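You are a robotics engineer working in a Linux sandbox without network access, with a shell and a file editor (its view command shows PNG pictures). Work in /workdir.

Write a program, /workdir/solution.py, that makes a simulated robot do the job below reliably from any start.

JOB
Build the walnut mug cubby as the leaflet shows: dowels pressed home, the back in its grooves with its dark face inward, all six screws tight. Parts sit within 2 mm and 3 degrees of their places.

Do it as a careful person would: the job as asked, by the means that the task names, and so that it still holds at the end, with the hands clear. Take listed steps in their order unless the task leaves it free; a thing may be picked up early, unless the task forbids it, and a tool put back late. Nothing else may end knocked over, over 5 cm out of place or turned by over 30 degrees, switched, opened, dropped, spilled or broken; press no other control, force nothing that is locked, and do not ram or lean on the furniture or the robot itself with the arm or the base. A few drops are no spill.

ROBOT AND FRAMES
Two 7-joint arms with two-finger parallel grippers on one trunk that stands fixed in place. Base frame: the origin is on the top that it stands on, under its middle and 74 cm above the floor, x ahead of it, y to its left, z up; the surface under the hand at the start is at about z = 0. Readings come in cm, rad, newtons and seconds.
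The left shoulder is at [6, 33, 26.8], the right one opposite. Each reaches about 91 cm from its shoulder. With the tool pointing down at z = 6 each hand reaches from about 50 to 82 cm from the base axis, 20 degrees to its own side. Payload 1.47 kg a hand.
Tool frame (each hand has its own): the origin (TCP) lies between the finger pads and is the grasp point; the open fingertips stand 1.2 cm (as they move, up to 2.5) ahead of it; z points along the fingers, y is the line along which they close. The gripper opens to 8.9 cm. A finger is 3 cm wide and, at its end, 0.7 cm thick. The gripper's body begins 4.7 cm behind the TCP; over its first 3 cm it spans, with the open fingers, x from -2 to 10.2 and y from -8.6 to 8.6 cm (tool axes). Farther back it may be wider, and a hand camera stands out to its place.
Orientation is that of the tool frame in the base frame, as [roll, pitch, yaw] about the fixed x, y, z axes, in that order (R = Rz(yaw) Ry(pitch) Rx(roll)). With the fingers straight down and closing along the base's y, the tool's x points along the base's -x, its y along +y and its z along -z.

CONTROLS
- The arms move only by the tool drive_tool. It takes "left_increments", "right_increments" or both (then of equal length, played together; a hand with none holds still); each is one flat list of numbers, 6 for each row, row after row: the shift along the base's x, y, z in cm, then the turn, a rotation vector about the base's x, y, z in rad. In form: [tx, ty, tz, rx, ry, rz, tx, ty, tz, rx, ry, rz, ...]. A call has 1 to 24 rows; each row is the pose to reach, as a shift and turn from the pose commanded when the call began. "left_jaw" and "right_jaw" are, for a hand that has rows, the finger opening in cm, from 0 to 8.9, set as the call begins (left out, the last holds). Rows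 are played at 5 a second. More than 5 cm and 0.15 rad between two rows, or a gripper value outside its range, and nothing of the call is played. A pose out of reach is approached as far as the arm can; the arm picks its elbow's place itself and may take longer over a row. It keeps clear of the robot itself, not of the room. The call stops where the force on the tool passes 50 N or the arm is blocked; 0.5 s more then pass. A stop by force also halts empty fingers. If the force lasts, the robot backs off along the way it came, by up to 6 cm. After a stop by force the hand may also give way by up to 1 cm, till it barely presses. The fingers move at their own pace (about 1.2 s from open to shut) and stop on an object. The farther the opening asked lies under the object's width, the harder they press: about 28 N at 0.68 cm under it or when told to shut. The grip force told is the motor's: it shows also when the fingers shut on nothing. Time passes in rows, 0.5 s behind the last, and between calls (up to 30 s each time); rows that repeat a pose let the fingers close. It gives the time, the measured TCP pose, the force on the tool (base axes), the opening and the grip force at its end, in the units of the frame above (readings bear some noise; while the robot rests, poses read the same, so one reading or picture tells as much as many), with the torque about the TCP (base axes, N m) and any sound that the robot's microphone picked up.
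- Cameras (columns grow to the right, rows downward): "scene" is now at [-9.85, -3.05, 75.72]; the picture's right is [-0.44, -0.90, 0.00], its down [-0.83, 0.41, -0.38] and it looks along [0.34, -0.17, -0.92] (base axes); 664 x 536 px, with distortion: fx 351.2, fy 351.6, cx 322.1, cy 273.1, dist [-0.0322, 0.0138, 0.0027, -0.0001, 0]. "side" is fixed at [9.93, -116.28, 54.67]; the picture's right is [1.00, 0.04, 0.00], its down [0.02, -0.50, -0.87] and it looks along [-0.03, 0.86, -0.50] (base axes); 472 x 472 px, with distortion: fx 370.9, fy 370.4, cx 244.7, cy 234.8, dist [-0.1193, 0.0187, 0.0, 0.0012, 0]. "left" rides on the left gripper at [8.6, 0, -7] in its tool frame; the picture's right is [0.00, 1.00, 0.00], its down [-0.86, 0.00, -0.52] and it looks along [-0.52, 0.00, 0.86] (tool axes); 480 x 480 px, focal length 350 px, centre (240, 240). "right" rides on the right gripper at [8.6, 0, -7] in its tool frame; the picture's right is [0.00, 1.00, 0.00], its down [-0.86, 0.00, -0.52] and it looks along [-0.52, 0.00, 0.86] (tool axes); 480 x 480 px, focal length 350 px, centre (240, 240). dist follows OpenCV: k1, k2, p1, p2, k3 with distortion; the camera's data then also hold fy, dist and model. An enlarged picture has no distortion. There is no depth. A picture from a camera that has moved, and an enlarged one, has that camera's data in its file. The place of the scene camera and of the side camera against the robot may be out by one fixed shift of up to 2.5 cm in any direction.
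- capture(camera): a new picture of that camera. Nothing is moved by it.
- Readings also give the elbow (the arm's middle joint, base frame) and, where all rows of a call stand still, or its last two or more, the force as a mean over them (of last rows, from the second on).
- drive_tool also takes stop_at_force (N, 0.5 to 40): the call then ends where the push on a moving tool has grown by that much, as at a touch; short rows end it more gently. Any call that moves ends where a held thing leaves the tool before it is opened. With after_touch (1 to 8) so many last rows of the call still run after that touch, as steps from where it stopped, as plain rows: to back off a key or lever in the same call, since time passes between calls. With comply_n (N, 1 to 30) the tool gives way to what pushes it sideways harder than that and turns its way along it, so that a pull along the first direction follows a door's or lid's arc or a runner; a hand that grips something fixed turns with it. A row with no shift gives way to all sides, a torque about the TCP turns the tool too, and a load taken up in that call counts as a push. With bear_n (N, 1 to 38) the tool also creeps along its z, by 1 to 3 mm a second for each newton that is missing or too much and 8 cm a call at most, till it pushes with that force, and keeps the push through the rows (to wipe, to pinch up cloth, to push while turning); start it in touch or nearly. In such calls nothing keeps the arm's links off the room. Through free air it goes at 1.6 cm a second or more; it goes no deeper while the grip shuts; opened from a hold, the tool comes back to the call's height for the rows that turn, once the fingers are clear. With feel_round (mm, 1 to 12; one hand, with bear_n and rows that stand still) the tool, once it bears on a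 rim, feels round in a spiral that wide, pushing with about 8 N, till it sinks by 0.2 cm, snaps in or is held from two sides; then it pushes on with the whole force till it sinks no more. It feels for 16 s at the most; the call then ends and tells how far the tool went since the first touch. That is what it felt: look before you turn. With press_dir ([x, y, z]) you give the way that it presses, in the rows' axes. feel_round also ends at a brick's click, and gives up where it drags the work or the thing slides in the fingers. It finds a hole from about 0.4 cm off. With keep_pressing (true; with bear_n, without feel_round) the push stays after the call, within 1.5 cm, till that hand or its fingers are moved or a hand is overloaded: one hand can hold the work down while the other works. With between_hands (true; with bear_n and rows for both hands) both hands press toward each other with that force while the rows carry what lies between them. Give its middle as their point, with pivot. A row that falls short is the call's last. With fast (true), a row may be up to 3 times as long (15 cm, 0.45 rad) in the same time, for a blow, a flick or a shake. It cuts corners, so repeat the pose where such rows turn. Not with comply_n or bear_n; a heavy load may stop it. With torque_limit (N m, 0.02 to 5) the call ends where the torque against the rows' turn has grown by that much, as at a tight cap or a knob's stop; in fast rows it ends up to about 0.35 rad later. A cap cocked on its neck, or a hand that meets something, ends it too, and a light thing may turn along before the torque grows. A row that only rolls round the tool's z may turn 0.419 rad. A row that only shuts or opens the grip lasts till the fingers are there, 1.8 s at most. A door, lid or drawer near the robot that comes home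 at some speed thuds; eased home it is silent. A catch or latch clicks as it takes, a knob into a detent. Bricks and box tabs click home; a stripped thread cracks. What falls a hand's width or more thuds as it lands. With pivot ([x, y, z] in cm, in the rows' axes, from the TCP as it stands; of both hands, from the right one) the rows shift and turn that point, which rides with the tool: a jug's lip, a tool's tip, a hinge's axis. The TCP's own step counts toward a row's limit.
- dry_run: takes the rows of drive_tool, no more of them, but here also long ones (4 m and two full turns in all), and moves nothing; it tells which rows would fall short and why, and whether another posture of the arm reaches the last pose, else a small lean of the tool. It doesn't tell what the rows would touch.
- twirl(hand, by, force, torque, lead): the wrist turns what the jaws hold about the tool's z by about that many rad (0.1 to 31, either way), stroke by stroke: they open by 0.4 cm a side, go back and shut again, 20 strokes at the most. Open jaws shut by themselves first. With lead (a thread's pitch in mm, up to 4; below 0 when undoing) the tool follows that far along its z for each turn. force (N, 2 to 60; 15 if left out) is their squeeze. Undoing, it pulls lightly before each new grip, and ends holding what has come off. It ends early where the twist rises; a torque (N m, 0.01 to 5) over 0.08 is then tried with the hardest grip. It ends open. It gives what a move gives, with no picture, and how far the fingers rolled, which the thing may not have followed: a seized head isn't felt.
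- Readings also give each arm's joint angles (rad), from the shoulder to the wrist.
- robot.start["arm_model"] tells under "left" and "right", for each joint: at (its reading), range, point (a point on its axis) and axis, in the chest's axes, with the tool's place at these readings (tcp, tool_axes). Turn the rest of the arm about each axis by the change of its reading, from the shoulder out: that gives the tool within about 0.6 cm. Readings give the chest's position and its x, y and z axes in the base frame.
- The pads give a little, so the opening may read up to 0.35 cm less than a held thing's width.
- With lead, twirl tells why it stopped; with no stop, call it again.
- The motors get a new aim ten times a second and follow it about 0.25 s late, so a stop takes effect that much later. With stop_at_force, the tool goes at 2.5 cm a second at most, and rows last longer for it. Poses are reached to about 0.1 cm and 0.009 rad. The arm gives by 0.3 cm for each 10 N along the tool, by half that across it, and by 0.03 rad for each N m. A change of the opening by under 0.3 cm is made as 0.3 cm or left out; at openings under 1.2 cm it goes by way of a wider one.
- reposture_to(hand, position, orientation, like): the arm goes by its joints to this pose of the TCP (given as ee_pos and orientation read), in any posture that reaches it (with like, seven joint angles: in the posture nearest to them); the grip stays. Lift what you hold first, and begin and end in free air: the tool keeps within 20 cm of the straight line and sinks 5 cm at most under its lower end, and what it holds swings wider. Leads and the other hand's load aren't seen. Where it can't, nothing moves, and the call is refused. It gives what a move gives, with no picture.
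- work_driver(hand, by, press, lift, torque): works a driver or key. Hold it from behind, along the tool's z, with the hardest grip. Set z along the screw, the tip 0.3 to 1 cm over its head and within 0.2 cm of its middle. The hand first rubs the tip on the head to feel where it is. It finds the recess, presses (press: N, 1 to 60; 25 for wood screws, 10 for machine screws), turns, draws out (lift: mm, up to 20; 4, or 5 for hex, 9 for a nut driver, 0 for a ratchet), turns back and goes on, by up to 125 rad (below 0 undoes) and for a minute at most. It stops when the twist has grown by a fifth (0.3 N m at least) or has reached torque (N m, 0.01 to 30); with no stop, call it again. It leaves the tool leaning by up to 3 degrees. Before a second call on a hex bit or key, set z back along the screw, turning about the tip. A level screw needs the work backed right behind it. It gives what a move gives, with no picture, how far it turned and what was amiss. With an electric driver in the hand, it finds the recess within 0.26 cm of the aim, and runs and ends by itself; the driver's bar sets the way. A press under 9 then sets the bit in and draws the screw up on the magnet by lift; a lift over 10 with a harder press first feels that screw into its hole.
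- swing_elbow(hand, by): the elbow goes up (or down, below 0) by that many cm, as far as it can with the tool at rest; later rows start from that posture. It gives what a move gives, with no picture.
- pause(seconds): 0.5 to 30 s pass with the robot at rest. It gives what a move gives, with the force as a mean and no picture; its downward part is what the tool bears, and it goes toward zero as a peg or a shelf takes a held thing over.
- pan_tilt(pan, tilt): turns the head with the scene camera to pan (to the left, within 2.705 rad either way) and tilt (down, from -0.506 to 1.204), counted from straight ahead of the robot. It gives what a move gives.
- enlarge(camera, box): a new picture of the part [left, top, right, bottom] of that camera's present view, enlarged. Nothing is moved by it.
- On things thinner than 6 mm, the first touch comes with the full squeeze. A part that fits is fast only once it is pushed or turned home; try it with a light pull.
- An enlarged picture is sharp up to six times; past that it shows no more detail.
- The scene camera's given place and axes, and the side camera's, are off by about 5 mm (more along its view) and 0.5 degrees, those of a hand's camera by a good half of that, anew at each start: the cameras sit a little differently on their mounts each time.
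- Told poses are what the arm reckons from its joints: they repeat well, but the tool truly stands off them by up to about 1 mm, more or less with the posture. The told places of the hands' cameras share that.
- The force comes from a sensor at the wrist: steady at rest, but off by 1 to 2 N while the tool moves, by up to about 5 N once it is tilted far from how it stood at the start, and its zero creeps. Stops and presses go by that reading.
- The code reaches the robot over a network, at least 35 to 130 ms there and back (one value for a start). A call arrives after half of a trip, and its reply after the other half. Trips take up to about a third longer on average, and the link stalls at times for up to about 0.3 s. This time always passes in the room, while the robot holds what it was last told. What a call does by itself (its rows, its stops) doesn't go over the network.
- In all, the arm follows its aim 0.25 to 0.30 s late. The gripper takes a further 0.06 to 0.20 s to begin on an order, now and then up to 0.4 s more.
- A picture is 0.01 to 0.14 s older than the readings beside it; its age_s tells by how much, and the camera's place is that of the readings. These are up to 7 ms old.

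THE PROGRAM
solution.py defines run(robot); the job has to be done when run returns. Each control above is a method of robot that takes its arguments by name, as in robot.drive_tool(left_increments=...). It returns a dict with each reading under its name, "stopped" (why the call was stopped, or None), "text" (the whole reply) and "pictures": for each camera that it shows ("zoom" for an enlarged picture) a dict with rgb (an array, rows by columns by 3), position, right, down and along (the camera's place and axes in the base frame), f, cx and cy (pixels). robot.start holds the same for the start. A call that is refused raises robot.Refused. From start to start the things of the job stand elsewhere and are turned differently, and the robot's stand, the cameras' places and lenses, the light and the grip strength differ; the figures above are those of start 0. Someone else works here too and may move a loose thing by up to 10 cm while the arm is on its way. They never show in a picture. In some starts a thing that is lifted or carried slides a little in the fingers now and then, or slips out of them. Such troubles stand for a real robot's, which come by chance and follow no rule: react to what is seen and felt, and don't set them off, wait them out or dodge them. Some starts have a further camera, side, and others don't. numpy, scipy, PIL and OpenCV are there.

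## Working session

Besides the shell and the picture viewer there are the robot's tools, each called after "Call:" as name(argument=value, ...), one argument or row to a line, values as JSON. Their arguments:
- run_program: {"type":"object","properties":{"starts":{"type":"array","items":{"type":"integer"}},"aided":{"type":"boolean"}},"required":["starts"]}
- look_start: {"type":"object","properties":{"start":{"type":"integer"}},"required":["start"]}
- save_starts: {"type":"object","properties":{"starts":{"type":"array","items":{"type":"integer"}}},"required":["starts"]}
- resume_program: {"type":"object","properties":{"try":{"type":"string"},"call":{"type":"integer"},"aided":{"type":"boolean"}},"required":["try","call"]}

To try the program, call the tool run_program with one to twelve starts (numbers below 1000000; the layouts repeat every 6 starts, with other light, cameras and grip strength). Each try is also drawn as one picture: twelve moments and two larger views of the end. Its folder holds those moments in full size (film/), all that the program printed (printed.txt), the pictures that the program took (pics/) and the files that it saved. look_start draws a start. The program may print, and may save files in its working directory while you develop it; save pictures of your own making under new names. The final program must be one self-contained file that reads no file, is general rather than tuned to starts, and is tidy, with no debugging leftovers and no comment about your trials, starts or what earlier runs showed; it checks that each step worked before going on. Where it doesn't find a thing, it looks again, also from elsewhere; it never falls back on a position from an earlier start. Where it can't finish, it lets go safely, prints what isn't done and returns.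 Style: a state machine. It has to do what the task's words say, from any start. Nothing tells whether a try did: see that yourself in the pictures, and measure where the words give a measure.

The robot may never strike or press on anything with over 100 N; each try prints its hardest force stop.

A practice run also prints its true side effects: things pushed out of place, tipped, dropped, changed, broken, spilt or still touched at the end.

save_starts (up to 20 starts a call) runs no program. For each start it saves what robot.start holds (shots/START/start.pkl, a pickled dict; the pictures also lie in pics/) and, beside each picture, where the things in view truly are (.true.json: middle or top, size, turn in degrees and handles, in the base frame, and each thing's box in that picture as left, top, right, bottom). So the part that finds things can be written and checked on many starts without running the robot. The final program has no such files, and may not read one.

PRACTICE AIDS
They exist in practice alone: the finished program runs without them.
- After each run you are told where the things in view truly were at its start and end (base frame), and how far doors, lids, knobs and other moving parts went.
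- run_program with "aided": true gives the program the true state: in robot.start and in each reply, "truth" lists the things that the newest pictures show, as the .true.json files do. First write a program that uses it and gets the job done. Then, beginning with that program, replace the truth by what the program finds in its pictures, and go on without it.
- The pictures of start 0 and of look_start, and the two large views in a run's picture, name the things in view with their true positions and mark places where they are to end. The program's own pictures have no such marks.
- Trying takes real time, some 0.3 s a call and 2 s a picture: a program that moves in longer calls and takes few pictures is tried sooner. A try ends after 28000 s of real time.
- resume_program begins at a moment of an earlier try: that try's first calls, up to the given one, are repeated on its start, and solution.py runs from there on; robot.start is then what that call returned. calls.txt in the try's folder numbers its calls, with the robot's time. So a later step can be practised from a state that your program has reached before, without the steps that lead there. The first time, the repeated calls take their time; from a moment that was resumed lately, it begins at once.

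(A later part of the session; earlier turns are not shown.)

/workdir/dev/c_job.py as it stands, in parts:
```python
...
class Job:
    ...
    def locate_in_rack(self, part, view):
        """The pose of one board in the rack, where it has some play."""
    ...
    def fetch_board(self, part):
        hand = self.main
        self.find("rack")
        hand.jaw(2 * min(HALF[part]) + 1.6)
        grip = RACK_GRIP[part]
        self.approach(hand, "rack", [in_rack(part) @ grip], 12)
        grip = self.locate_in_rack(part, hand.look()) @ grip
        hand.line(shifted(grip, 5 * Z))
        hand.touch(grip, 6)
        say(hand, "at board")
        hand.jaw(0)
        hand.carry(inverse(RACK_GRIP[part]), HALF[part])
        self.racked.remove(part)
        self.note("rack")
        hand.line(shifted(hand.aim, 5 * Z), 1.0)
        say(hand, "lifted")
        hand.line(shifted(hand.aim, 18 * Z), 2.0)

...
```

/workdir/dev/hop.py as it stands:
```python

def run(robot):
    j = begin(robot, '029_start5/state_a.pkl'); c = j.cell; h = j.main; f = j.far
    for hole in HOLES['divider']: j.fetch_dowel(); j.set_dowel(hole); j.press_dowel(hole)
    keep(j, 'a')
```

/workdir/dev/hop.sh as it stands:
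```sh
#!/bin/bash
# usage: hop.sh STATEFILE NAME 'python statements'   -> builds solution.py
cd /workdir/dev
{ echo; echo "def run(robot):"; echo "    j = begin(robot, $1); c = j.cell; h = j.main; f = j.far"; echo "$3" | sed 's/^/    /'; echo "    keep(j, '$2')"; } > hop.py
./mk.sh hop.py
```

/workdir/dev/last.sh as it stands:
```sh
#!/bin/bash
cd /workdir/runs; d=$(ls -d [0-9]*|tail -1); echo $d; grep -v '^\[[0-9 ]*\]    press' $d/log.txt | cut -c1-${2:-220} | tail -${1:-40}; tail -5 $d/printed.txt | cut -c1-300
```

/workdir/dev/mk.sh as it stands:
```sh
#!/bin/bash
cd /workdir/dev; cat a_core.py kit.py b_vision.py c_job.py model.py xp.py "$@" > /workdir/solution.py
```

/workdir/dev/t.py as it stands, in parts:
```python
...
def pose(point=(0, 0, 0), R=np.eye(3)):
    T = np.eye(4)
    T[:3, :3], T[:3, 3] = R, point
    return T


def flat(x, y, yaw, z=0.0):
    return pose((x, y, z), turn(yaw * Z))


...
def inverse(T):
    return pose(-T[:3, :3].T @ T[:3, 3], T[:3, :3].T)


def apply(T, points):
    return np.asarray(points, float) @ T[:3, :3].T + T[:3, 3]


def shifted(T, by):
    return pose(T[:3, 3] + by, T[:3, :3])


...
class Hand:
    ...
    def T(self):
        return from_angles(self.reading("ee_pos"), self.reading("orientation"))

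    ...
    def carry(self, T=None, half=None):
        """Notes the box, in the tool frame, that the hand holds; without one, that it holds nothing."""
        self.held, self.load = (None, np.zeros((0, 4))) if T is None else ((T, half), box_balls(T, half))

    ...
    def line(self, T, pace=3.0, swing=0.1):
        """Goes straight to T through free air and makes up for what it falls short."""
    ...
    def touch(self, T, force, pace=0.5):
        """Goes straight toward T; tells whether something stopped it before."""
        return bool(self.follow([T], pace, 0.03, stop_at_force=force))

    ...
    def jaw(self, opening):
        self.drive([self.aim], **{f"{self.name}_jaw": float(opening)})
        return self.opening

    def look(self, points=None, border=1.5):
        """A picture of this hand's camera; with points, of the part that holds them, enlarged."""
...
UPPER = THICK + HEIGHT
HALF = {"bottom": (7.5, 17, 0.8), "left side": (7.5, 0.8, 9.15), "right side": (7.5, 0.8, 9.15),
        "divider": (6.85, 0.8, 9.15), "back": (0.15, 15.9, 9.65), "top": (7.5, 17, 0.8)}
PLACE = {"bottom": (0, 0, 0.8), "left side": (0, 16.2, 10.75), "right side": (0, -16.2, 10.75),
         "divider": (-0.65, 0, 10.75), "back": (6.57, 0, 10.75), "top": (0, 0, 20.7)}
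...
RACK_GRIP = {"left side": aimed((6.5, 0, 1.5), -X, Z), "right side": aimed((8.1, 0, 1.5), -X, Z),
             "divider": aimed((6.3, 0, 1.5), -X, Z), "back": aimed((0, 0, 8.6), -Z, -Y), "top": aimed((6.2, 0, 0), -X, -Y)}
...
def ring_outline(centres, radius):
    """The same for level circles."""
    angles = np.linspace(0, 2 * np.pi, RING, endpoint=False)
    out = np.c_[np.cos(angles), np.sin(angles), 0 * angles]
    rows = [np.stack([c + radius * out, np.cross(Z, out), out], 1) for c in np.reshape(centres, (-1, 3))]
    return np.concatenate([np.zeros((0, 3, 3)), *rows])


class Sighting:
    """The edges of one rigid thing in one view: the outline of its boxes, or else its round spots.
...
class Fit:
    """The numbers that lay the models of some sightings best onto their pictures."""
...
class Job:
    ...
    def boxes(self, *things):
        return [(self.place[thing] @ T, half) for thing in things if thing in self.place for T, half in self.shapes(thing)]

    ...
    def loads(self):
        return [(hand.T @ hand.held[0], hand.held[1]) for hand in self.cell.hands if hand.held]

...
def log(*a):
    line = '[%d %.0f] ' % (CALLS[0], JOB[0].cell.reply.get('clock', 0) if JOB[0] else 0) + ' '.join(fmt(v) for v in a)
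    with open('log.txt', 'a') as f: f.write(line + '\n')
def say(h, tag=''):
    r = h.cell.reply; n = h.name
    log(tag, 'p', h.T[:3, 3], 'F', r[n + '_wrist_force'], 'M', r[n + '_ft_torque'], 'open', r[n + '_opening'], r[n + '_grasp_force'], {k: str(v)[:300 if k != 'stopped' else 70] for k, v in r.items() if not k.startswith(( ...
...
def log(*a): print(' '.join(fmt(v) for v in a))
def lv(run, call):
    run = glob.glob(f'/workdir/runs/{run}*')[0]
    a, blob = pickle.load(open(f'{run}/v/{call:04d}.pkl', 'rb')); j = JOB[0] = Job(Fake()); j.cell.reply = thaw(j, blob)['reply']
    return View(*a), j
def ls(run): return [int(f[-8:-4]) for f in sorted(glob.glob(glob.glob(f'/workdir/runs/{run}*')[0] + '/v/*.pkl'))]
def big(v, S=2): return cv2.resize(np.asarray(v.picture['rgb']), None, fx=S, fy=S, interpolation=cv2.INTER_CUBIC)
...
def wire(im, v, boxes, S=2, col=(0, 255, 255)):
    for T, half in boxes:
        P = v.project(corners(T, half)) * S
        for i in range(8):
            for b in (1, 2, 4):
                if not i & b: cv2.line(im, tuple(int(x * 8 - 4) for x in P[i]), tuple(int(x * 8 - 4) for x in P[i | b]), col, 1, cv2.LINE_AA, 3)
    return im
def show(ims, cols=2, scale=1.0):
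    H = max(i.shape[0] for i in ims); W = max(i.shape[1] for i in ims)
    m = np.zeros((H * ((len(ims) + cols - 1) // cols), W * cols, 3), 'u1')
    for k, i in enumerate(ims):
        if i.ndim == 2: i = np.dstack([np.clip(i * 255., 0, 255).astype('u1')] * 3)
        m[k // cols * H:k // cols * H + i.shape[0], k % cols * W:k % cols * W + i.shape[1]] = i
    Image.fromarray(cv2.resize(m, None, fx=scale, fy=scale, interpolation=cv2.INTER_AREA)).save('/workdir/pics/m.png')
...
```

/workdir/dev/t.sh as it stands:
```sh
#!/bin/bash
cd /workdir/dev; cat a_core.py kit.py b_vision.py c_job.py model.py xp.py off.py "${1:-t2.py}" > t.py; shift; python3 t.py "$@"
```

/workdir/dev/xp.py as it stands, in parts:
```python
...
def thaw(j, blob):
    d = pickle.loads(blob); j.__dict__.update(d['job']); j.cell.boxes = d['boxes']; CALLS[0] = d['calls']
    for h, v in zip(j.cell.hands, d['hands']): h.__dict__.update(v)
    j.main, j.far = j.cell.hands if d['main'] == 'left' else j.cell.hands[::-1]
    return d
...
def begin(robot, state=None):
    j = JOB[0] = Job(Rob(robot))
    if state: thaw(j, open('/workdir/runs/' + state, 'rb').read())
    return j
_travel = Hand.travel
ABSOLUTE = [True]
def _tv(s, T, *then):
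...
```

View /workdir/runs/030_start5/film.png

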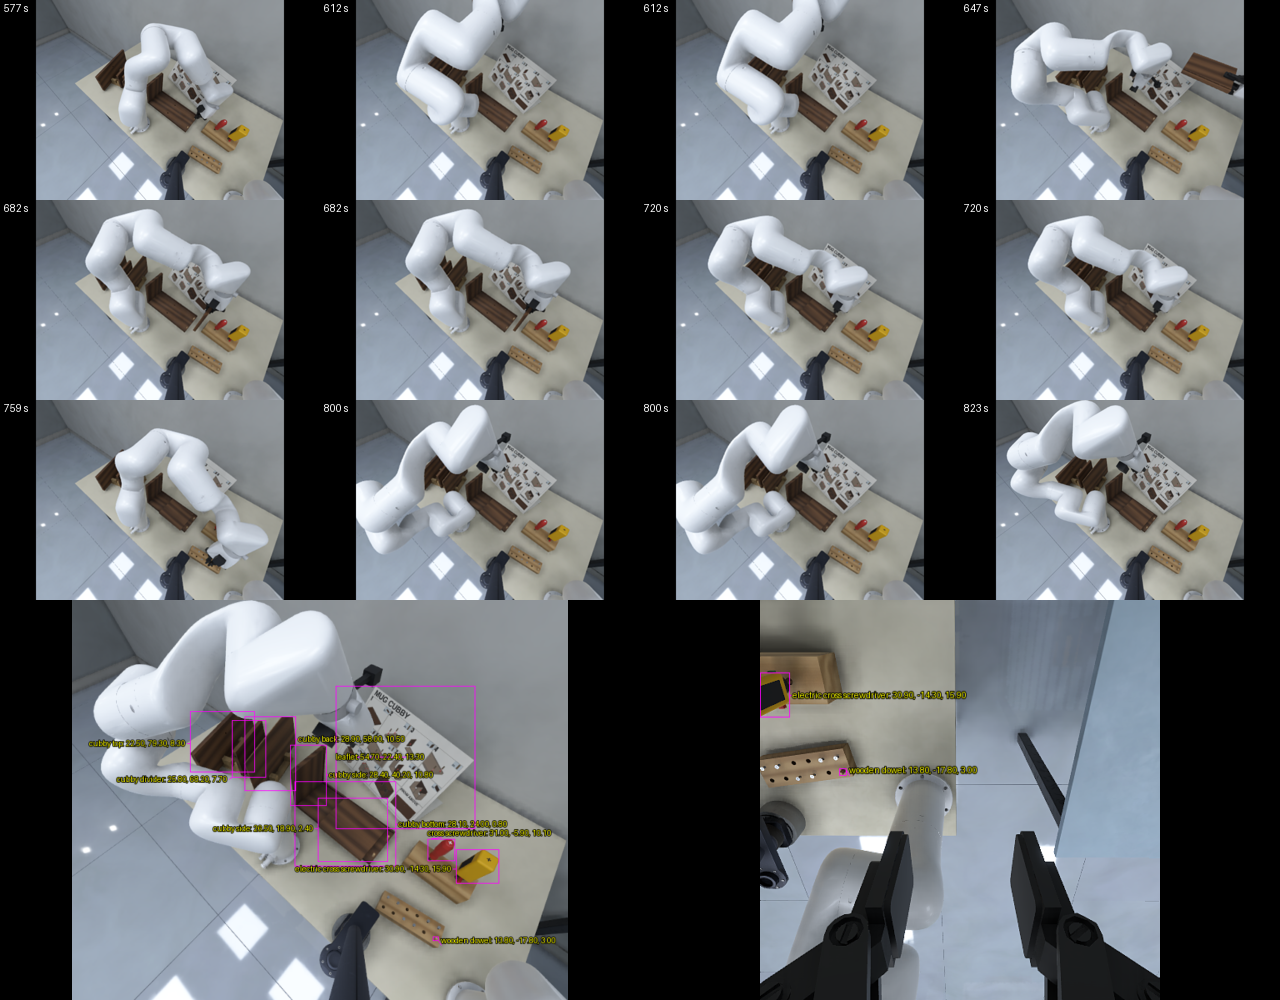

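```bash
cd /workdir/runs; sed -n '420,460p' 029_start5/calls.txt | cut -c1-170; echo; sed -n '420,445p' 030_start5/calls.txt | cut -c1-170; ls 030_start5
```

```text
420 680.8 s drive_tool
421 681.5 s reposture_to
422 682.6 s pause
423 682.6 s capture
424 683.9 s pause
425 684.0 s capture
426 685.0 s pause
427 685.1 s enlarge
428 687.1 s drive_tool
429 687.9 s drive_tool
430 690.9 s drive_tool
431 693.3 s drive_tool
432 695.3 s drive_tool
433 696.2 s drive_tool
434 697.0 s drive_tool
435 697.8 s drive_tool
436 698.6 s drive_tool
437 700.1 s drive_tool
438 702.1 s drive_tool
439 703.2 s drive_tool
440 704.4 s drive_tool
441 705.6 s drive_tool
442 706.6 s drive_tool
443 710.9 s drive_tool
444 711.9 s drive_tool
445 716.1 s drive_tool
446 720.2 s drive_tool
447 724.4 s drive_tool
448 728.6 s drive_tool
449 732.8 s drive_tool
450 737.0 s drive_tool
451 738.7 s drive_tool
452 740.6 s drive_tool
453 741.4 s reposture_to
454 742.4 s pause
455 742.4 s capture

420 681.0 s drive_tool
421 681.8 s reposture_to
422 682.9 s pause
423 682.9 s capture
424 684.2 s pause
425 684.2 s capture
426 685.3 s pause
427 685.3 s enlarge
428 686.6 s drive_tool
429 687.4 s drive_tool
430 690.0 s drive_tool
431 692.2 s drive_tool
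432 694.1 s drive_tool
433 695.1 s drive_tool
434 695.9 s drive_tool
435 696.6 s drive_tool
436 697.4 s drive_tool
437 699.0 s drive_tool
438 701.5 s drive_tool
439 702.7 s drive_tool
440 703.9 s drive_tool
441 705.1 s drive_tool
442 706.0 s drive_tool
443 710.4 s drive_tool
444 711.4 s drive_tool
445 715.5 s drive_tool
calls.txt
film
film.png
log.txt
pics
printed.txt
solution.py
v
```

```bash
cd /workdir/dev; python3 - <<'EOF'
s=open('xp.py').read()
s=s.replace("""    if state: thaw(j, open('/workdir/runs/' + state, 'rb').read())
""","""    if state:
        blob = open('/workdir/runs/' + state, 'rb').read()
        thaw(j, pickle.loads(blob)[1] if '/v/' in state else blob)
""")
open('xp.py','w').write(s)
EOF
./hop.sh "'029_start5/v/0423.pkl'" a "part = 'right side'
j.set_upright(part); j.press_upright(part); j.find('cubby')"
```

```text
(no output)
```

Call:
resume_program(
  try="029_start5",
  call=423,
)

```text
start 5: the program ran to its end; ended at 745 s after 35 calls; force stops 0; side effects: none; picture: runs/031_start5/film.png
truly, at the start (base frame, cm): cubby bottom middle [21.4, 25.7, 0.8], turned -96.0 degrees; cubby side middle [24.2, 73.5, 8.3], turned 17.0 degrees; cubby side middle [27.4, 63.0, 8.3], turned 17.0 degrees; cubby divider middle [25.8, 68.2, 7.7], turned 17.0 degrees; cubby back middle [28.9, 57.9, 10.5], turned 17.0 degrees; cubby top middle [22.5, 79.3, 8.3], turned 17.0 degrees; wooden dowel middle [11.6, -2.9, 3.0], turned -82.0 degrees; wooden dowel middle [12.0, -5.9, 3.0], turned -82.0 degrees; wooden dowel middle [13.3, -14.8, 3.0], turned -82.0 degrees; wooden dowel middle [13.8, -17.8, 3.0], turned -82.0 degrees; wooden dowel middle [15.4, -8.4, 3.0], turned -82.0 degrees; wooden dowel middle [15.9, -11.4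, 3.0], turned -82.0 degrees; cross screwdriver middle [31.0, -5.9, 10.1], turned -90.0 degrees; electric cross screwdriver middle [30.9, -14.3, 15.9], turned -90.0 degrees; way bar (green end pushed in: it drives in; red: o middle [30.4, -14.3, 10.8], slid to 0.5 (shut -0.5, open 0.5); board holder middle [25.6, 68.7, 2.0], turned -73.0 degrees
truly, at the end (base frame, cm): cubby bottom middle [28.0, 24.0, 0.8], turned -91.0 degrees; cubby side middle [28.4, 40.2, 10.8], turned -1.0 degrees; cubby side middle [27.7, 7.8, 10.8], turned 180.0 degrees; cubby divider middle [25.8, 68.2, 7.7], turned 17.0 degrees; cubby back middle [28.9, 58.0, 10.5], turned 17.0 degrees; cubby top middle [22.5, 79.3, 8.3], turned 17.0 degrees; wood screw middle [12.4, -8.8, 2.3], turned -82.0 degrees; wooden dowel middle [13.3, -14.8, 3.0], turned -82.0 degrees; wooden dowel middle [13.8, -17.8, 3.0], turned -82.0 degrees; wood screw middle [14.5, -2.5, 2.3], turned -82.0 degrees; wood screw middle [15.0, -5.5, 2.3], turned -82.0 degrees; electric cross screwdriver middle [30.9, -14.3, 15.9], turned -90.0 degrees; cross screwdriver middle [31.0, -5.9, 10.1], turned -90.0 degrees; leaflet middle [54.7, 22.4, 13.3], turned -106.0 degrees
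truly, parts that move: way bar (green end pushed in: it drives in; red: o slides from -5 (shut) to 5 (open) mm: 5 at the start, 5 to 5 on the way, 5 at the end; electric cross screwdriver shaft turns from 0 (shut) to 360 (open) degrees: -0 at the start, -0 to -0 on the way, -0 at the end
```

```bash
cd /workdir/runs; d=$(ls -d [0-9]*|tail -1); echo $d; cut -c1-170 $d/log.txt
```

```text
031_start5
[427 686] track cubby [-0.45   0.436 -0.498] share 0.827 [0.8 0. ] doubt [0.037 0.058 0.003]
[431 689] held left [ 0.046  0.01   0.017 -0.006 -0.     0.   ] share 0.995 0.995 doubt [0.023 0.031 0.121 0.001 0.002 0.005]
[434 694] first touch (0, 0) [ 0.034 -0.069  1.6  ]
[435 696] second touch [ 0.054 -0.089  1.43 ]
[442 705]    press [-1.6  1.7 10.7] height 1.15 None
[443 706]    press [-4.1  4.1 21.2] height 1.09 None
[444 708]    press [-3.5  4.4 26.6] height 0.95 None
[445 709]    press [-3.   3.5 30.4] height 0.89 None
[446 713]    press [-2.2  0.6 27.7] height 0.58 None
[447 714]    press [-1.7  2.1 32.9] height 0.57 None
[448 718]    press [-1.1 -0.1 32.1] height 0.41 None
[449 722]    press [ 0.2  1.4 32.1] height 0.26 None
[450 726]    press [-1.7 -0.2 31.9] height 0.11 None
[451 731]    press [-0.7  1.  33.7] height -0.02 None
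[452 735]    press [ 0.7  0.4 34.5] height -0.08 None
[453 739]    press [ 0.6  0.4 34.8] height -0.1 None
[458 744] track cubby [ 0.006  0.025 -0.186] share 0.836 [0.829 0.938] doubt [0.01  0.015 0.001]
[458 744] KEEP a
```

```bash
cd /workdir/dev; ./hop.sh "'031_start5/state_a.pkl'" a "for hole in HOLES['divider']: j.fetch_dowel(); j.set_dowel(hole); j.press_dowel(hole)"
```

```text
(no output)
```

Call:
resume_program(
  try="031_start5",
  call=458,
)

```text
start 5: the program ran to its end; ended at 837 s after 63 calls; force stops 0; side effects: none; picture: runs/032_start5/film.png
truly, at the start (base frame, cm): cubby bottom middle [21.4, 25.7, 0.8], turned -96.0 degrees; cubby side middle [24.2, 73.5, 8.3], turned 17.0 degrees; cubby side middle [27.4, 63.0, 8.3], turned 17.0 degrees; cubby divider middle [25.8, 68.2, 7.7], turned 17.0 degrees; cubby back middle [28.9, 57.9, 10.5], turned 17.0 degrees; cubby top middle [22.5, 79.3, 8.3], turned 17.0 degrees; wooden dowel middle [11.6, -2.9, 3.0], turned -82.0 degrees; wooden dowel middle [12.0, -5.9, 3.0], turned -82.0 degrees; wooden dowel middle [13.3, -14.8, 3.0], turned -82.0 degrees; wooden dowel middle [13.8, -17.8, 3.0], turned -82.0 degrees; wooden dowel middle [15.4, -8.4, 3.0], turned -82.0 degrees; wooden dowel middle [15.9, -11.4, 3.0], turned -82.0 degrees; cross screwdriver middle [31.0, -5.9, 10.1], turned -90.0 degrees; electric cross screwdriver middle [30.9, -14.3, 15.9], turned -90.0 degrees; way bar (green end pushed in: it drives in; red: o middle [30.4, -14.3, 10.8], slid to 0.5 (shut -0.5, open 0.5); board holder middle [25.6, 68.7, 2.0], turned -73.0 degrees
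truly, at the end (base frame, cm): cubby bottom middle [28.1, 24.1, 0.8], turned -91.0 degrees; cubby side middle [28.5, 40.3, 10.8], turned -1.0 degrees; cubby side middle [27.7, 7.9, 10.8], turned 179.0 degrees; cubby divider middle [25.8, 68.2, 7.7], turned 17.0 degrees; cubby back middle [28.9, 58.0, 10.5], turned 17.0 degrees; cubby top middle [22.5, 79.3, 8.3], turned 17.0 degrees; wooden dowel middle [23.3, 24.2, 2.0], turned -121.0 degrees; wooden dowel middle [31.6, 24.0, 2.0], turned -122.0 degrees; leaflet middle [54.7, 22.4, 13.3], turned -106.0 degrees; cross screwdriver middle [31.0, -5.9, 10.1], turned -90.0 degrees; tool block middle [31.0, -10.0, 3.5], turned -90.0 degrees; way bar (green end pushed in: it drives in; red: o middle [30.4, -14.3, 10.8], slid to 0.5 (shut -0.5, open 0.5); electric cross screwdriver shaft middle [31.0, -14.3, 5.5], turned to -0.0 degrees (shut 0.0, open 360.0); electric cross screwdriver middle [30.9, -14.3, 15.9], turned -90.0 degrees; screw stand middle [14.1, -10.1, 1.6], turned -82.0 degrees
truly, parts that move: way bar (green end pushed in: it drives in; red: o slides from -5 (shut) to 5 (open) mm: 5 at the start, 5 to 5 on the way, 5 at the end; electric cross screwdriver shaft turns from 0 (shut) to 360 (open) degrees: -0 at the start, -0 to -0 on the way, -0 at the end
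```

```bash
cd /workdir/runs; d=$(ls -d [0-9]*|tail -1); echo $d; cut -c1-130 $d/log.txt
```

```text
032_start5
[464 753] track stand [ 0.02   0.033 -0.087] share 1 [1.] doubt [0.009 0.017 0.002]
[466 755] at dowel p [ 13.4  -14.76   6.14] F [ 0.   0.5 -0.9] M [-0.08  0.04  0.  ] open 2.01 0 {}
[468 758] lifted p [ 13.36 -14.77  11.12] F [ 0.   0.5 -1.2] M [-0.08  0.06  0.  ] open 0.76 27.6 {}
[475 770] track cubby [ 0.046 -0.069 -0.333] share 1 [0.94 1.  ] doubt [0.017 0.028 0.001]
[477 773] touch p [23.38 24.11  5.94] F [-1.  -2.8 -1.6] M [-0.13  0.05  0.02] open 0.76 28 {'stopped': 'stopped in row 7 (left ha
[477 773] sunk [0.007 0.02  0.3  ]
[478 775] pushed p [23.32 24.19  5.48] F [-1.2 -1.1 -5.8] M [-0.07  0.11 -0.01] open 0.76 28.2 {'stopped': 'stopped in row 8 (left
[478 775] sunk [ 0.067 -0.06   0.76 ]
[485 784]    press [-3.4  0.4 13.3] height 0.236 None
[486 785]    press [-3.2  3.  21.2] height -0.114 None
[487 786]    press [-3.2  4.2 31.3] height -0.174 None
[488 787]    press [-4.7 -2.2 32.6] height -0.174 None
[498 803] track stand [ 0.002  0.029 -0.068] share 1 [1.] doubt [0.012 0.016 0.003]
[500 806] at dowel p [ 13.84 -17.77   6.16] F [ 0.4  0.2 -0.9] M [-0.05  0.08  0.  ] open 2.01 0 {}
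[502 809] lifted p [ 13.85 -17.77  11.12] F [ 0.5  0.2 -1.1] M [-0.03  0.12  0.  ] open 0.76 27.6 {}
[508 819] track cubby [ 0.063  0.076 -0.259] share 0.943 [0.722 1.   ] doubt [0.011 0.022 0.001]
[510 822] touch p [31.7  23.96  5.82] F [ 0.2 -0.1 -1.8] M [-0.06  0.08  0.02] open 0.76 27.8 {'stopped': 'stopped in row 9 (left 
[510 822] sunk [ 0.006 -0.007  0.43 ]
[511 825] pushed p [31.73 23.93  5.31] F [ 0.8 -0.4 -2.7] M [-0.01  0.03  0.  ] open 0.76 28.2 {'stopped': 'stopped in row 9 (left
[511 825] sunk [-0.024  0.023  0.94 ]
[517 832]    press [-3.4  0.2 13.8] height 0.178 None
[518 834]    press [ 0.3  0.1 17.7] height -0.102 None
[519 835]    press [-1.8  1.4 29.6] height -0.262 None
[520 836]    press [-1.1  1.9 34.7] height -0.262 None
[521 837] KEEP a
```

```bash
cd /workdir/dev; ./hop.sh "'032_start5/state_a.pkl'" a "part = 'divider'
$(head -4 up.txt)"
```

```text
(no output)
```

Call:
resume_program(
  try="032_start5",
  call=521,
)

```text
start 5: the program ran to its end; ended at 925 s after 52 calls; force stops 0; side effects: mug cubby divider is still touched; picture: runs/033_start5/film.png
truly, at the start (base frame, cm): cubby bottom middle [21.4, 25.7, 0.8], turned -96.0 degrees; cubby side middle [24.2, 73.5, 8.3], turned 17.0 degrees; cubby side middle [27.4, 63.0, 8.3], turned 17.0 degrees; cubby divider middle [25.8, 68.2, 7.7], turned 17.0 degrees; cubby back middle [28.9, 57.9, 10.5], turned 17.0 degrees; cubby top middle [22.5, 79.3, 8.3], turned 17.0 degrees; wooden dowel middle [11.6, -2.9, 3.0], turned -82.0 degrees; wooden dowel middle [12.0, -5.9, 3.0], turned -82.0 degrees; wooden dowel middle [13.3, -14.8, 3.0], turned -82.0 degrees; wooden dowel middle [13.8, -17.8, 3.0], turned -82.0 degrees; wooden dowel middle [15.4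, -8.4, 3.0], turned -82.0 degrees; wooden dowel middle [15.9, -11.4, 3.0], turned -82.0 degrees; cross screwdriver middle [31.0, -5.9, 10.1], turned -90.0 degrees; electric cross screwdriver middle [30.9, -14.3, 15.9], turned -90.0 degrees; way bar (green end pushed in: it drives in; red: o middle [30.4, -14.3, 10.8], slid to 0.5 (shut -0.5, open 0.5); board holder middle [25.6, 68.7, 2.0], turned -73.0 degrees
truly, at the end (base frame, cm): cubby bottom middle [28.1, 24.1, 0.8], turned -91.0 degrees; cubby side middle [28.5, 40.3, 10.8], turned -1.0 degrees; cubby side middle [27.7, 7.9, 10.8], turned 179.0 degrees; cubby divider middle [43.2, -0.5, 41.7], turned 90.0 degrees; cubby back middle [28.9, 58.0, 10.5], turned 17.0 degrees; cubby top middle [22.5, 79.3, 8.3], turned 17.0 degrees; wooden dowel middle [23.3, 24.2, 2.0], turned -121.0 degrees; wooden dowel middle [31.6, 24.0, 2.0], turned -122.0 degrees; cross screwdriver middle [31.0, -5.9, 10.1], turned -90.0 degrees; electric cross screwdriver middle [30.9, -14.3, 15.9], turned -90.0 degrees; leaflet middle [54.7, 22.4, 13.3], turned -106.0 degrees; way bar (green end pushed in: it drives in; red: o middle [30.4, -14.3, 10.8], slid to 0.5 (shut -0.5, open 0.5); tool block middle [31.0, -10.0, 3.5], turned -90.0 degrees; electric cross screwdriver shaft middle [31.0, -14.3, 5.5], turned to -0.0 degrees (shut 0.0, open 360.0)
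truly, parts that move: way bar (green end pushed in: it drives in; red: o slides from -5 (shut) to 5 (open) mm: 5 at the start, 5 to 5 on the way, 5 at the end; electric cross screwdriver shaft turns from 0 (shut) to 360 (open) degrees: -0 at the start, -0 to -0 on the way, -0 at the end
```

```bash
cd /workdir/runs; d=$(ls -d [0-9]*|tail -1); echo $d; cut -c1-170 $d/log.txt
```

```text
033_start5
[527 846] track rack [ 0.122  0.041 -0.096] share 0.787 [0.619] doubt [0.025 0.008 0.001]
[532 852] track rack [-0.104 -0.081 -0.207] share 0.712 [0.589] doubt [0.011 0.007 0.001]
[534 853] in rack divider [ 0.091 -0.024  0.008  0.003 -0.     0.002] 0.937 0.984 [0.023 0.028 0.047 0.003 0.002 0.002]
[536 857] at board p [27.34 68.66 13.89] F [ 0.6  0.2 -0.5] M [-0.05  0.08 -0.01] open 3.2 0.1 {}
[538 860] lifted p [27.34 68.69 18.94] F [ 0.7  0.4 -3.7] M [-0.05  0.07 -0.01] open 1.58 27.6 {}
[550 884] held left [ 0.347 -0.123 -0.235  0.007  0.002  0.   ] share 1 0.994 doubt [0.067 0.023 0.037 0.002 0.003 0.001]
[553 889] took p [41.92 -7.26 41.83] F [1.5 3.6 1.1] M [ 0.2  -0.08  0.05] open 1.58 27.7 {}
[553 889] giver p [37.31  3.04 41.93] F [ 0.3 -0.3 -5.4] M [0.06 0.05 0.04] open 1.58 28.1 {}
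[566 913] held right [ 0.264  0.112 -0.292 -0.007  0.002 -0.001] share 1 1 doubt [0.031 0.021 0.052 0.001 0.003 0.002]
[569 918] took p [42.97  7.34 41.77] F [-0.3  0.9 -0.8] M [-0.17 -0.03 -0.01] open 1.58 28.2 {}
[569 918] giver p [43.99 -7.66 41.92] F [ 2.1  3.5 -3.6] M [-0.27 -0.03  0.23] open 1.58 27.7 {}
[573 925] KEEP a
```

```bash
cd /workdir/dev; ./hop.sh "'033_start5/state_a.pkl'" a "part = 'divider'
j.set_upright(part); j.press_upright(part); j.find('cubby'); T = j.place['cubby']
for y in (16.2, 0, -16.2):
    h.travel(viewpoint(apply(T, (3, y, 41)), apply(T, (1, y, UPPER)), X)); h.look(); h.look(apply(T, (6.5, y, UPPER)), 2); log('top of', y)"
```

```text
(no output)
```

Call:
resume_program(
  try="033_start5",
  call=573,
)

```text
start 5: the program ran to its end; ended at 1010 s after 57 calls; force stops 0; side effects: none; picture: runs/034_start5/film.png
truly, at the start (base frame, cm): cubby bottom middle [21.4, 25.7, 0.8], turned -96.0 degrees; cubby side middle [24.2, 73.5, 8.3], turned 17.0 degrees; cubby side middle [27.4, 63.0, 8.3], turned 17.0 degrees; cubby divider middle [25.8, 68.2, 7.7], turned 17.0 degrees; cubby back middle [28.9, 57.9, 10.5], turned 17.0 degrees; cubby top middle [22.5, 79.3, 8.3], turned 17.0 degrees; wooden dowel middle [11.6, -2.9, 3.0], turned -82.0 degrees; wooden dowel middle [12.0, -5.9, 3.0], turned -82.0 degrees; wooden dowel middle [13.3, -14.8, 3.0], turned -82.0 degrees; wooden dowel middle [13.8, -17.8, 3.0], turned -82.0 degrees; wooden dowel middle [15.4, -8.4, 3.0], turned -82.0 degrees; wooden dowel middle [15.9, -11.4, 3.0], turned -82.0 degrees; cross screwdriver middle [31.0, -5.9, 10.1], turned -90.0 degrees; electric cross screwdriver middle [30.9, -14.3, 15.9], turned -90.0 degrees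; way bar (green end pushed in: it drives in; red: o middle [30.4, -14.3, 10.8], slid to 0.5 (shut -0.5, open 0.5); board holder middle [25.6, 68.7, 2.0], turned -73.0 degrees
truly, at the end (base frame, cm): cubby bottom middle [28.0, 24.1, 0.8], turned -91.0 degrees; cubby side middle [28.4, 40.3, 10.8], turned 167.0 degrees; cubby side middle [27.7, 7.9, 10.8], turned -140.0 degrees; cubby divider middle [27.4, 24.1, 10.8], turned -160.0 degrees; cubby back middle [28.9, 58.0, 10.5], turned 17.0 degrees; cubby top middle [22.5, 79.3, 8.3], turned 17.0 degrees; wood screw middle [12.4, -8.9, 2.3], turned -82.0 degrees; wood screw middle [12.9, -11.8, 2.3], turned -82.0 degrees; wood screw middle [14.5, -2.5, 2.3], turned -82.0 degrees; wood screw middle [15.0, -5.5, 2.3], turned -82.0 degrees; wood screw middle [16.3, -14.3, 2.3], turned -82.0 degrees; wood screw middle [16.8, -17.3, 2.3], turned -82.0 degrees; cross screwdriver middle [31.0, -5.9, 10.1], turned -90.0 degrees; electric cross screwdriver middle [30.9, -14.3, 15.9], turned -90.0 degrees; way bar (green end pushed in: it drives in; red: o middle [30.4, -14.3, 10.8], slid to 0.5 (shut -0.5, open 0.5); tool block middle [31.0, -10.0, 3.5], turned -90.0 degrees
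truly, parts that move: way bar (green end pushed in: it drives in; red: o slides from -5 (shut) to 5 (open) mm: 5 at the start, 5 to 5 on the way, 5 at the end; electric cross screwdriver shaft turns from 0 (shut) to 360 (open) degrees: -0 at the start, -0 to -0 on the way, -0 at the end
```

```bash
cd /workdir/runs; d=$(ls -d [0-9]*|tail -1); echo $d; cut -c1-170 $d/log.txt
```

```text
034_start5
[579 938] track cubby [-0.095  0.123  0.373] share 0.87 [0.822] doubt [0.009 0.023 0.001]
[583 940] held left [ 0.144  0.023  0.112 -0.004 -0.007  0.   ] share 0.986 0.986 doubt [0.193 0.029 0.12  0.002 0.012 0.007]
[586 945] first touch (0, 0) [ 0.092 -0.055  1.625]
[587 947] second touch [ 0.142 -0.065  1.445]
[594 955]    press [-2.4  0.7 11.3] height 1.2 None
[595 957]    press [-3.1  1.9 20.8] height 1.09 None
[596 958]    press [-3.   1.7 26.6] height 0.97 None
[597 959]    press [-3.3  1.3 30.9] height 0.91 None
[598 963]    press [-1.1 -0.7 27. ] height 0.54 None
[599 964]    press [-2.4 -0.2 33.4] height 0.53 None
[600 968]    press [-1.1  0.8 32.9] height 0.3 None
[601 972]    press [-1.6 -0.2 30.8] height 0.13 None
[602 976]    press [ 0.8  1.4 32. ] height 0.01 None
[603 980]    press [ 1.7  0.3 32.9] height -0.13 None
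[604 985]    press [-1.5 -1.4 35.9] height -0.14 None
[610 992] track cubby [-0.049 -0.043  0.075] share 0.845 [0.84] doubt [0.009 0.014 0.001]
[617 999] top of 16.2
[624 1005] top of 0
[630 1010] top of -16.2
[630 1010] KEEP a
```

```bash
cd /workdir/dev; cat > t2.py <<'EOF'
print(ls('034'))
ims=[]
for c in ls('034')[-6:]:
    v,j=lv('034',c); im=big(v,1); wire(im,v,j.boxes('cubby'),1) if 0 else 0; ims.append(im)
show([ims[k] for k in (0,2,4,1,3,5)],3)
EOF
./t.sh
```

```text
[579, 581, 583, 610, 615, 617, 622, 624, 628, 630]
```

View /workdir/pics/m.png

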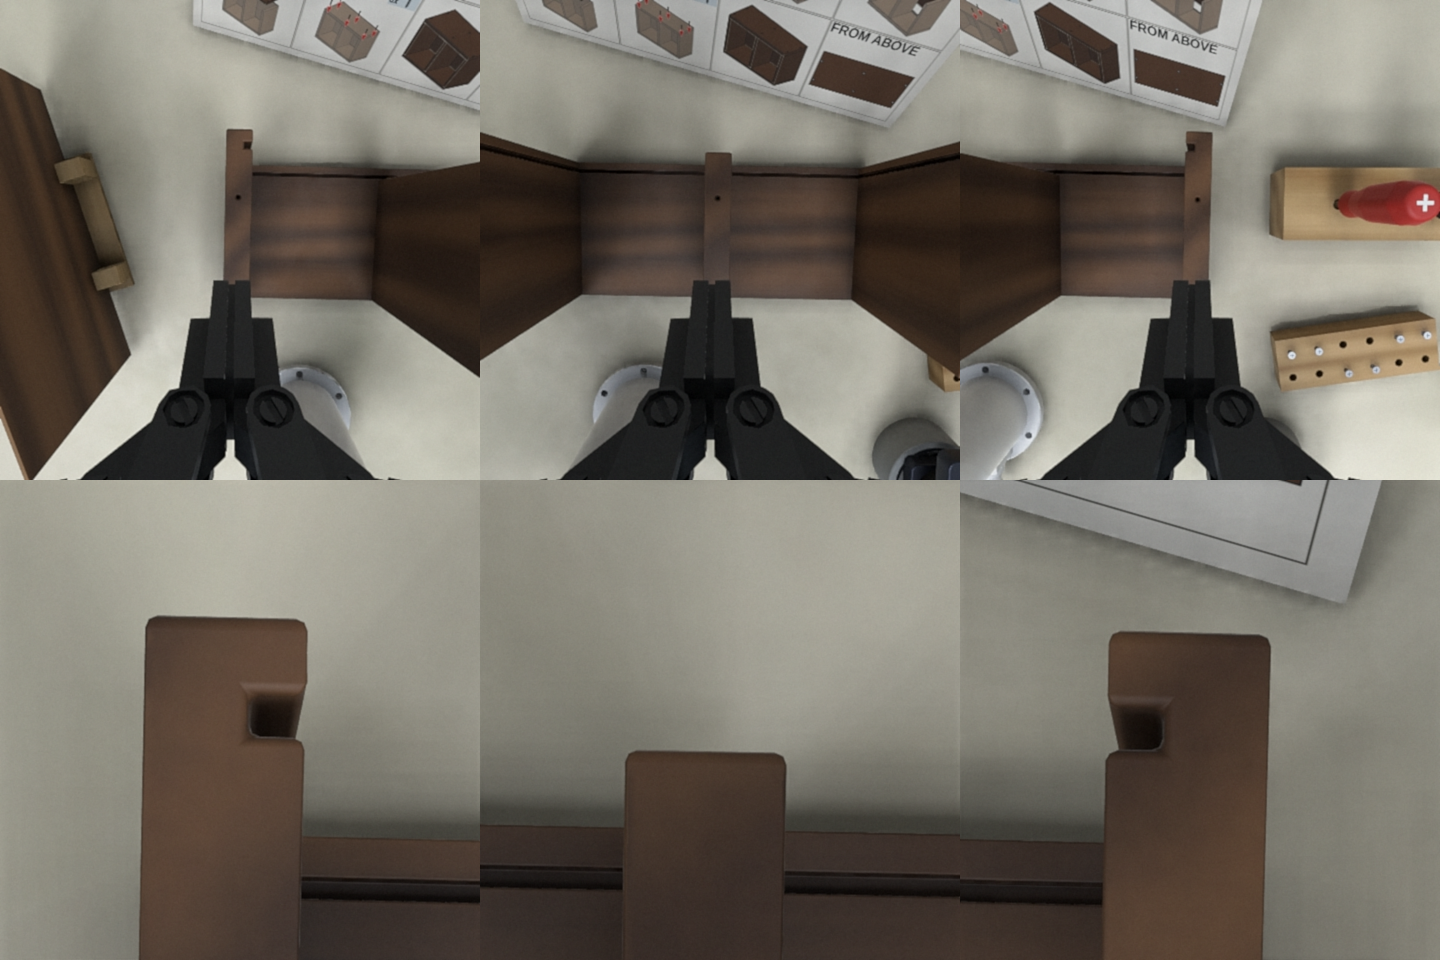

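```bash
cd /workdir/dev; cat > t2.py <<'EOF'
cs=ls('034')[-6:]
for k,part in enumerate(('left side','divider','right side')):
    for c in cs[2*k:2*k+2]:
        v,j=lv('034',c); T=j.place['cubby']
        others=[(T@pose(PLACE[p]),HALF[p]) for p in j.built if p!=part]
        s=Sighting(v,lambda n: T@flat(*n[:3])@pose(PLACE[part]),[(np.eye(4),HALF[part])],others)
        f=Fit([s],(.3,.3,.01),.5)
        print(part,c,f.numbers,f.support,f.doubt, 'top at', apply(flat(*f.numbers),(6.5,PLACE[part][1],0)))
    v,j=lv('034',cs[2*k]); T=j.place['cubby']
    s=Sighting(v,lambda n: T@flat(n[0],n[1],0),[],[],ring_outline([(3.5,PLACE[part][1],UPPER)],.17)); f=Fit([s],(.3,.3),.3); print('  pilot',f.numbers,f.support)
    s=Sighting(v,lambda n: T@flat(*n[:3]),[(pose(PLACE['bottom']),HALF['bottom'])],[(T@pose(PLACE[p]),HALF[p]) for p in j.built if p!='bottom']); f=Fit([s],(.3,.3,.01),.3); print('  bottom',f.numbers,f.support, f.doubt)
EOF
./t.sh
```

```text
left side 615 [ 0.037 -0.047 -0.   ] 0.9696969696969696 [0.082 0.027 0.005] top at [ 6.538 16.153  0.   ]
left side 617 [ 0.062 -0.028 -0.001] 0.9523809523809523 [0.129 0.05  0.008] top at [ 6.581 16.165  0.   ]
  pilot [ 0.051 -0.033] 1.0
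  bottom [ 0.051 -0.    -0.003] 1.0 [0.021 0.3   0.003]
divider 622 [-0.04  -0.054 -0.   ] 1.0 [0.026 0.064 0.01 ] top at [ 6.46  -0.056  0.   ]
divider 624 [-0.017 -0.062 -0.   ] 1.0 [0.021 0.062 0.01 ] top at [ 6.483 -0.064  0.   ]
  pilot [-0.046 -0.061] 1.0
  bottom [-0.006  0.    -0.002] 1.0 [0.012 0.3   0.001]
right side 628 [-0.057 -0.035 -0.002] 0.9375 [0.084 0.028 0.005] top at [  6.404 -16.25    0.   ]
right side 630 [-0.044 -0.049 -0.002] 0.9523809523809523 [0.129 0.05  0.008] top at [  6.43 -16.26   0.  ]
  pilot [-0.093 -0.05 ] 1.0
  bottom [-0.042  0.    -0.001] 1.0 [0.021 0.3   0.003]
```

```bash
cd /workdir/dev; grep -h "back" ../runs/027_start5/log.txt | cut -c1-200; python3 - <<'EOF'
s=open('c_job.py').read()
s=s.replace("""        grip = self.locate_in_rack(part, hand.look()) @ grip
        hand.line(shifted(grip, 5 * Z))
        hand.touch(grip, 6)
        say(hand, "at board")
        hand.jaw(0)
        hand.carry(inverse(RACK_GRIP[part]), HALF[part])
""","""        grip = self.locate_in_rack(part, hand.look()) @ grip
        hand.line(shifted(grip, 5 * Z))
        hand.touch(grip, 6)
        say(hand, "at board")
        hand.jaw(0)
        short = apply(inverse(hand.T), grip[:3, 3]) * (1, 0, 1)
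        log("short", short)
        hand.carry(pose(short) @ inverse(RACK_GRIP[part]), HALF[part])
""")
open('c_job.py','w').write(s)
EOF
./hop.sh "'034_start5/state_a.pkl'" a "j.fetch_board('back'); T = j.place['cubby']
home = T @ pose(PLACE['back']) @ inverse(h.held[0])
h.travel(shifted(home, 21 * Z), shifted(home, 2 * Z)); say(h, 'hover'); h.look(); h.look(apply(h.T, (6, 0, 0)), 2)
for eye, at, up in (((-12, -8, 40), (6.5, 0, 24), -X), ((16, -36, 42), (6.5, -10, 22), Z), ((6.5, -38, 36), (6.5, -14, 22), -X)):
    try: f.travel(viewpoint(apply(T, eye), apply(T, at), T[:3, :3] @ up)); f.look(); f.look(apply(T, (6.5, -16, 21)), 2.5); log('far', eye)
    except Trouble as e: log(eye, e)"
```

```text
[609 1000] in rack back [-0.05   0.048  0.001  0.003  0.     0.   ] 1 1 [0.14  0.026 0.05  0.002 0.002 0.001]
[614 1010] KEEP back
```

Call:
resume_program(
  try="034_start5",
  call=630,
)

```text
start 5: the program ran to its end; ended at 1086 s after 52 calls; force stops 0; side effects: mug cubby back is still touched; picture: runs/035_start5/film.png
truly, at the start (base frame, cm): cubby bottom middle [21.4, 25.7, 0.8], turned -96.0 degrees; cubby side middle [24.2, 73.5, 8.3], turned 17.0 degrees; cubby side middle [27.4, 63.0, 8.3], turned 17.0 degrees; cubby divider middle [25.8, 68.2, 7.7], turned 17.0 degrees; cubby back middle [28.9, 57.9, 10.5], turned 17.0 degrees; cubby top middle [22.5, 79.3, 8.3], turned 17.0 degrees; wooden dowel middle [11.6, -2.9, 3.0], turned -82.0 degrees; wooden dowel middle [12.0, -5.9, 3.0], turned -82.0 degrees; wooden dowel middle [13.3, -14.8, 3.0], turned -82.0 degrees; wooden dowel middle [13.8, -17.8, 3.0], turned -82.0 degrees; wooden dowel middle [15.4, -8.4, 3.0], turned -82.0 degrees; wooden dowel middle [15.9,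 -11.4, 3.0], turned -82.0 degrees; cross screwdriver middle [31.0, -5.9, 10.1], turned -90.0 degrees; electric cross screwdriver middle [30.9, -14.3, 15.9], turned -90.0 degrees; way bar (green end pushed in: it drives in; red: o middle [30.4, -14.3, 10.8], slid to 0.5 (shut -0.5, open 0.5); board holder middle [25.6, 68.7, 2.0], turned -73.0 degrees
truly, at the end (base frame, cm): cubby bottom middle [28.0, 24.1, 0.8], turned -91.0 degrees; cubby side middle [28.4, 40.3, 10.8], turned 167.0 degrees; cubby side middle [27.7, 7.9, 10.8], turned -140.0 degrees; cubby divider middle [27.4, 24.1, 10.8], turned -160.0 degrees; cubby back middle [34.6, 24.0, 31.7], turned -91.0 degrees; cubby top middle [22.5, 79.3, 8.3], turned 17.0 degrees; electric cross screwdriver middle [30.9, -14.3, 15.9], turned -90.0 degrees; cross screwdriver middle [31.0, -5.9, 10.1], turned -90.0 degrees; way bar (green end pushed in: it drives in; red: o middle [30.4, -14.3, 10.8], slid to 0.5 (shut -0.5, open 0.5); electric cross screwdriver shaft middle [31.0, -14.3, 5.5], turned to -0.0 degrees (shut 0.0, open 360.0); tool block middle [31.0, -10.0, 3.5], turned -90.0 degrees; leaflet middle [54.7, 22.4, 13.3], turned -106.0 degrees; screw stand middle [14.1, -10.1, 1.6], turned -82.0 degrees
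truly, parts that move: way bar (green end pushed in: it drives in; red: o slides from -5 (shut) to 5 (open) mm: 5 at the start, 5 to 5 on the way, 5 at the end; electric cross screwdriver shaft turns from 0 (shut) to 360 (open) degrees: -0 at the start, -0 to -0 on the way, -0 at the end
```

```bash
cd /workdir/runs; d=$(ls -d [0-9]*|tail -1); echo $d; cut -c1-170 $d/log.txt; cd ../dev; cat > t2.py <<'EOF'
R=sorted(glob.glob('/workdir/runs/[0-9]*'))[-1].split('/')[-1][:3]
n=int(sys.argv[1]) if len(sys.argv)>1 else 6
cols=int(sys.argv[2]) if len(sys.argv)>2 else 3
print(R, ls(R)); show([big(lv(R,c)[0],1) for c in ls(R)[-n:]],cols,min(1,3/cols))
EOF
cp t2.py lastv.py; ./t.sh lastv.py 9 3
```

```text
035_start5
[635 1019] track rack [0.13  0.11  0.219] share 0.764 [0.595] doubt [0.025 0.008 0.001]
[641 1026] track rack [-0.238  0.086  0.19 ] share 0.84 [0.621] doubt [0.011 0.011 0.001]
[643 1027] in rack back [-0.031  0.112  0.001  0.008  0.    -0.   ] 1 1 [0.14  0.026 0.05  0.002 0.002 0.001]
[645 1031] at board p [28.7  58.28 18.99] F [ 0.5  0.4 -0.6] M [-0.07  0.07  0.  ] open 1.88 0.1 {}
[646 1032] short [-0.001 -0.    -0.052]
[647 1034] lifted p [28.69 58.24 24.03] F [ 0.4  0.1 -2.7] M [-0.03  0.07  0.  ] open 0.26 25.5 {}
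[653 1046] hover p [34.61 24.1  40.25] F [ 0.5  0.4 -2.1] M [-0.07  0.08  0.  ] open 0.26 25.4 {}
[666 1062] far (-12, -8, 40)
[675 1074] far (16, -36, 42)
[682 1086] far [  6.5 -38.   36. ]
[682 1086] KEEP a
035 [635, 641, 643, 655, 657, 664, 666, 673, 675, 680, 682]
```

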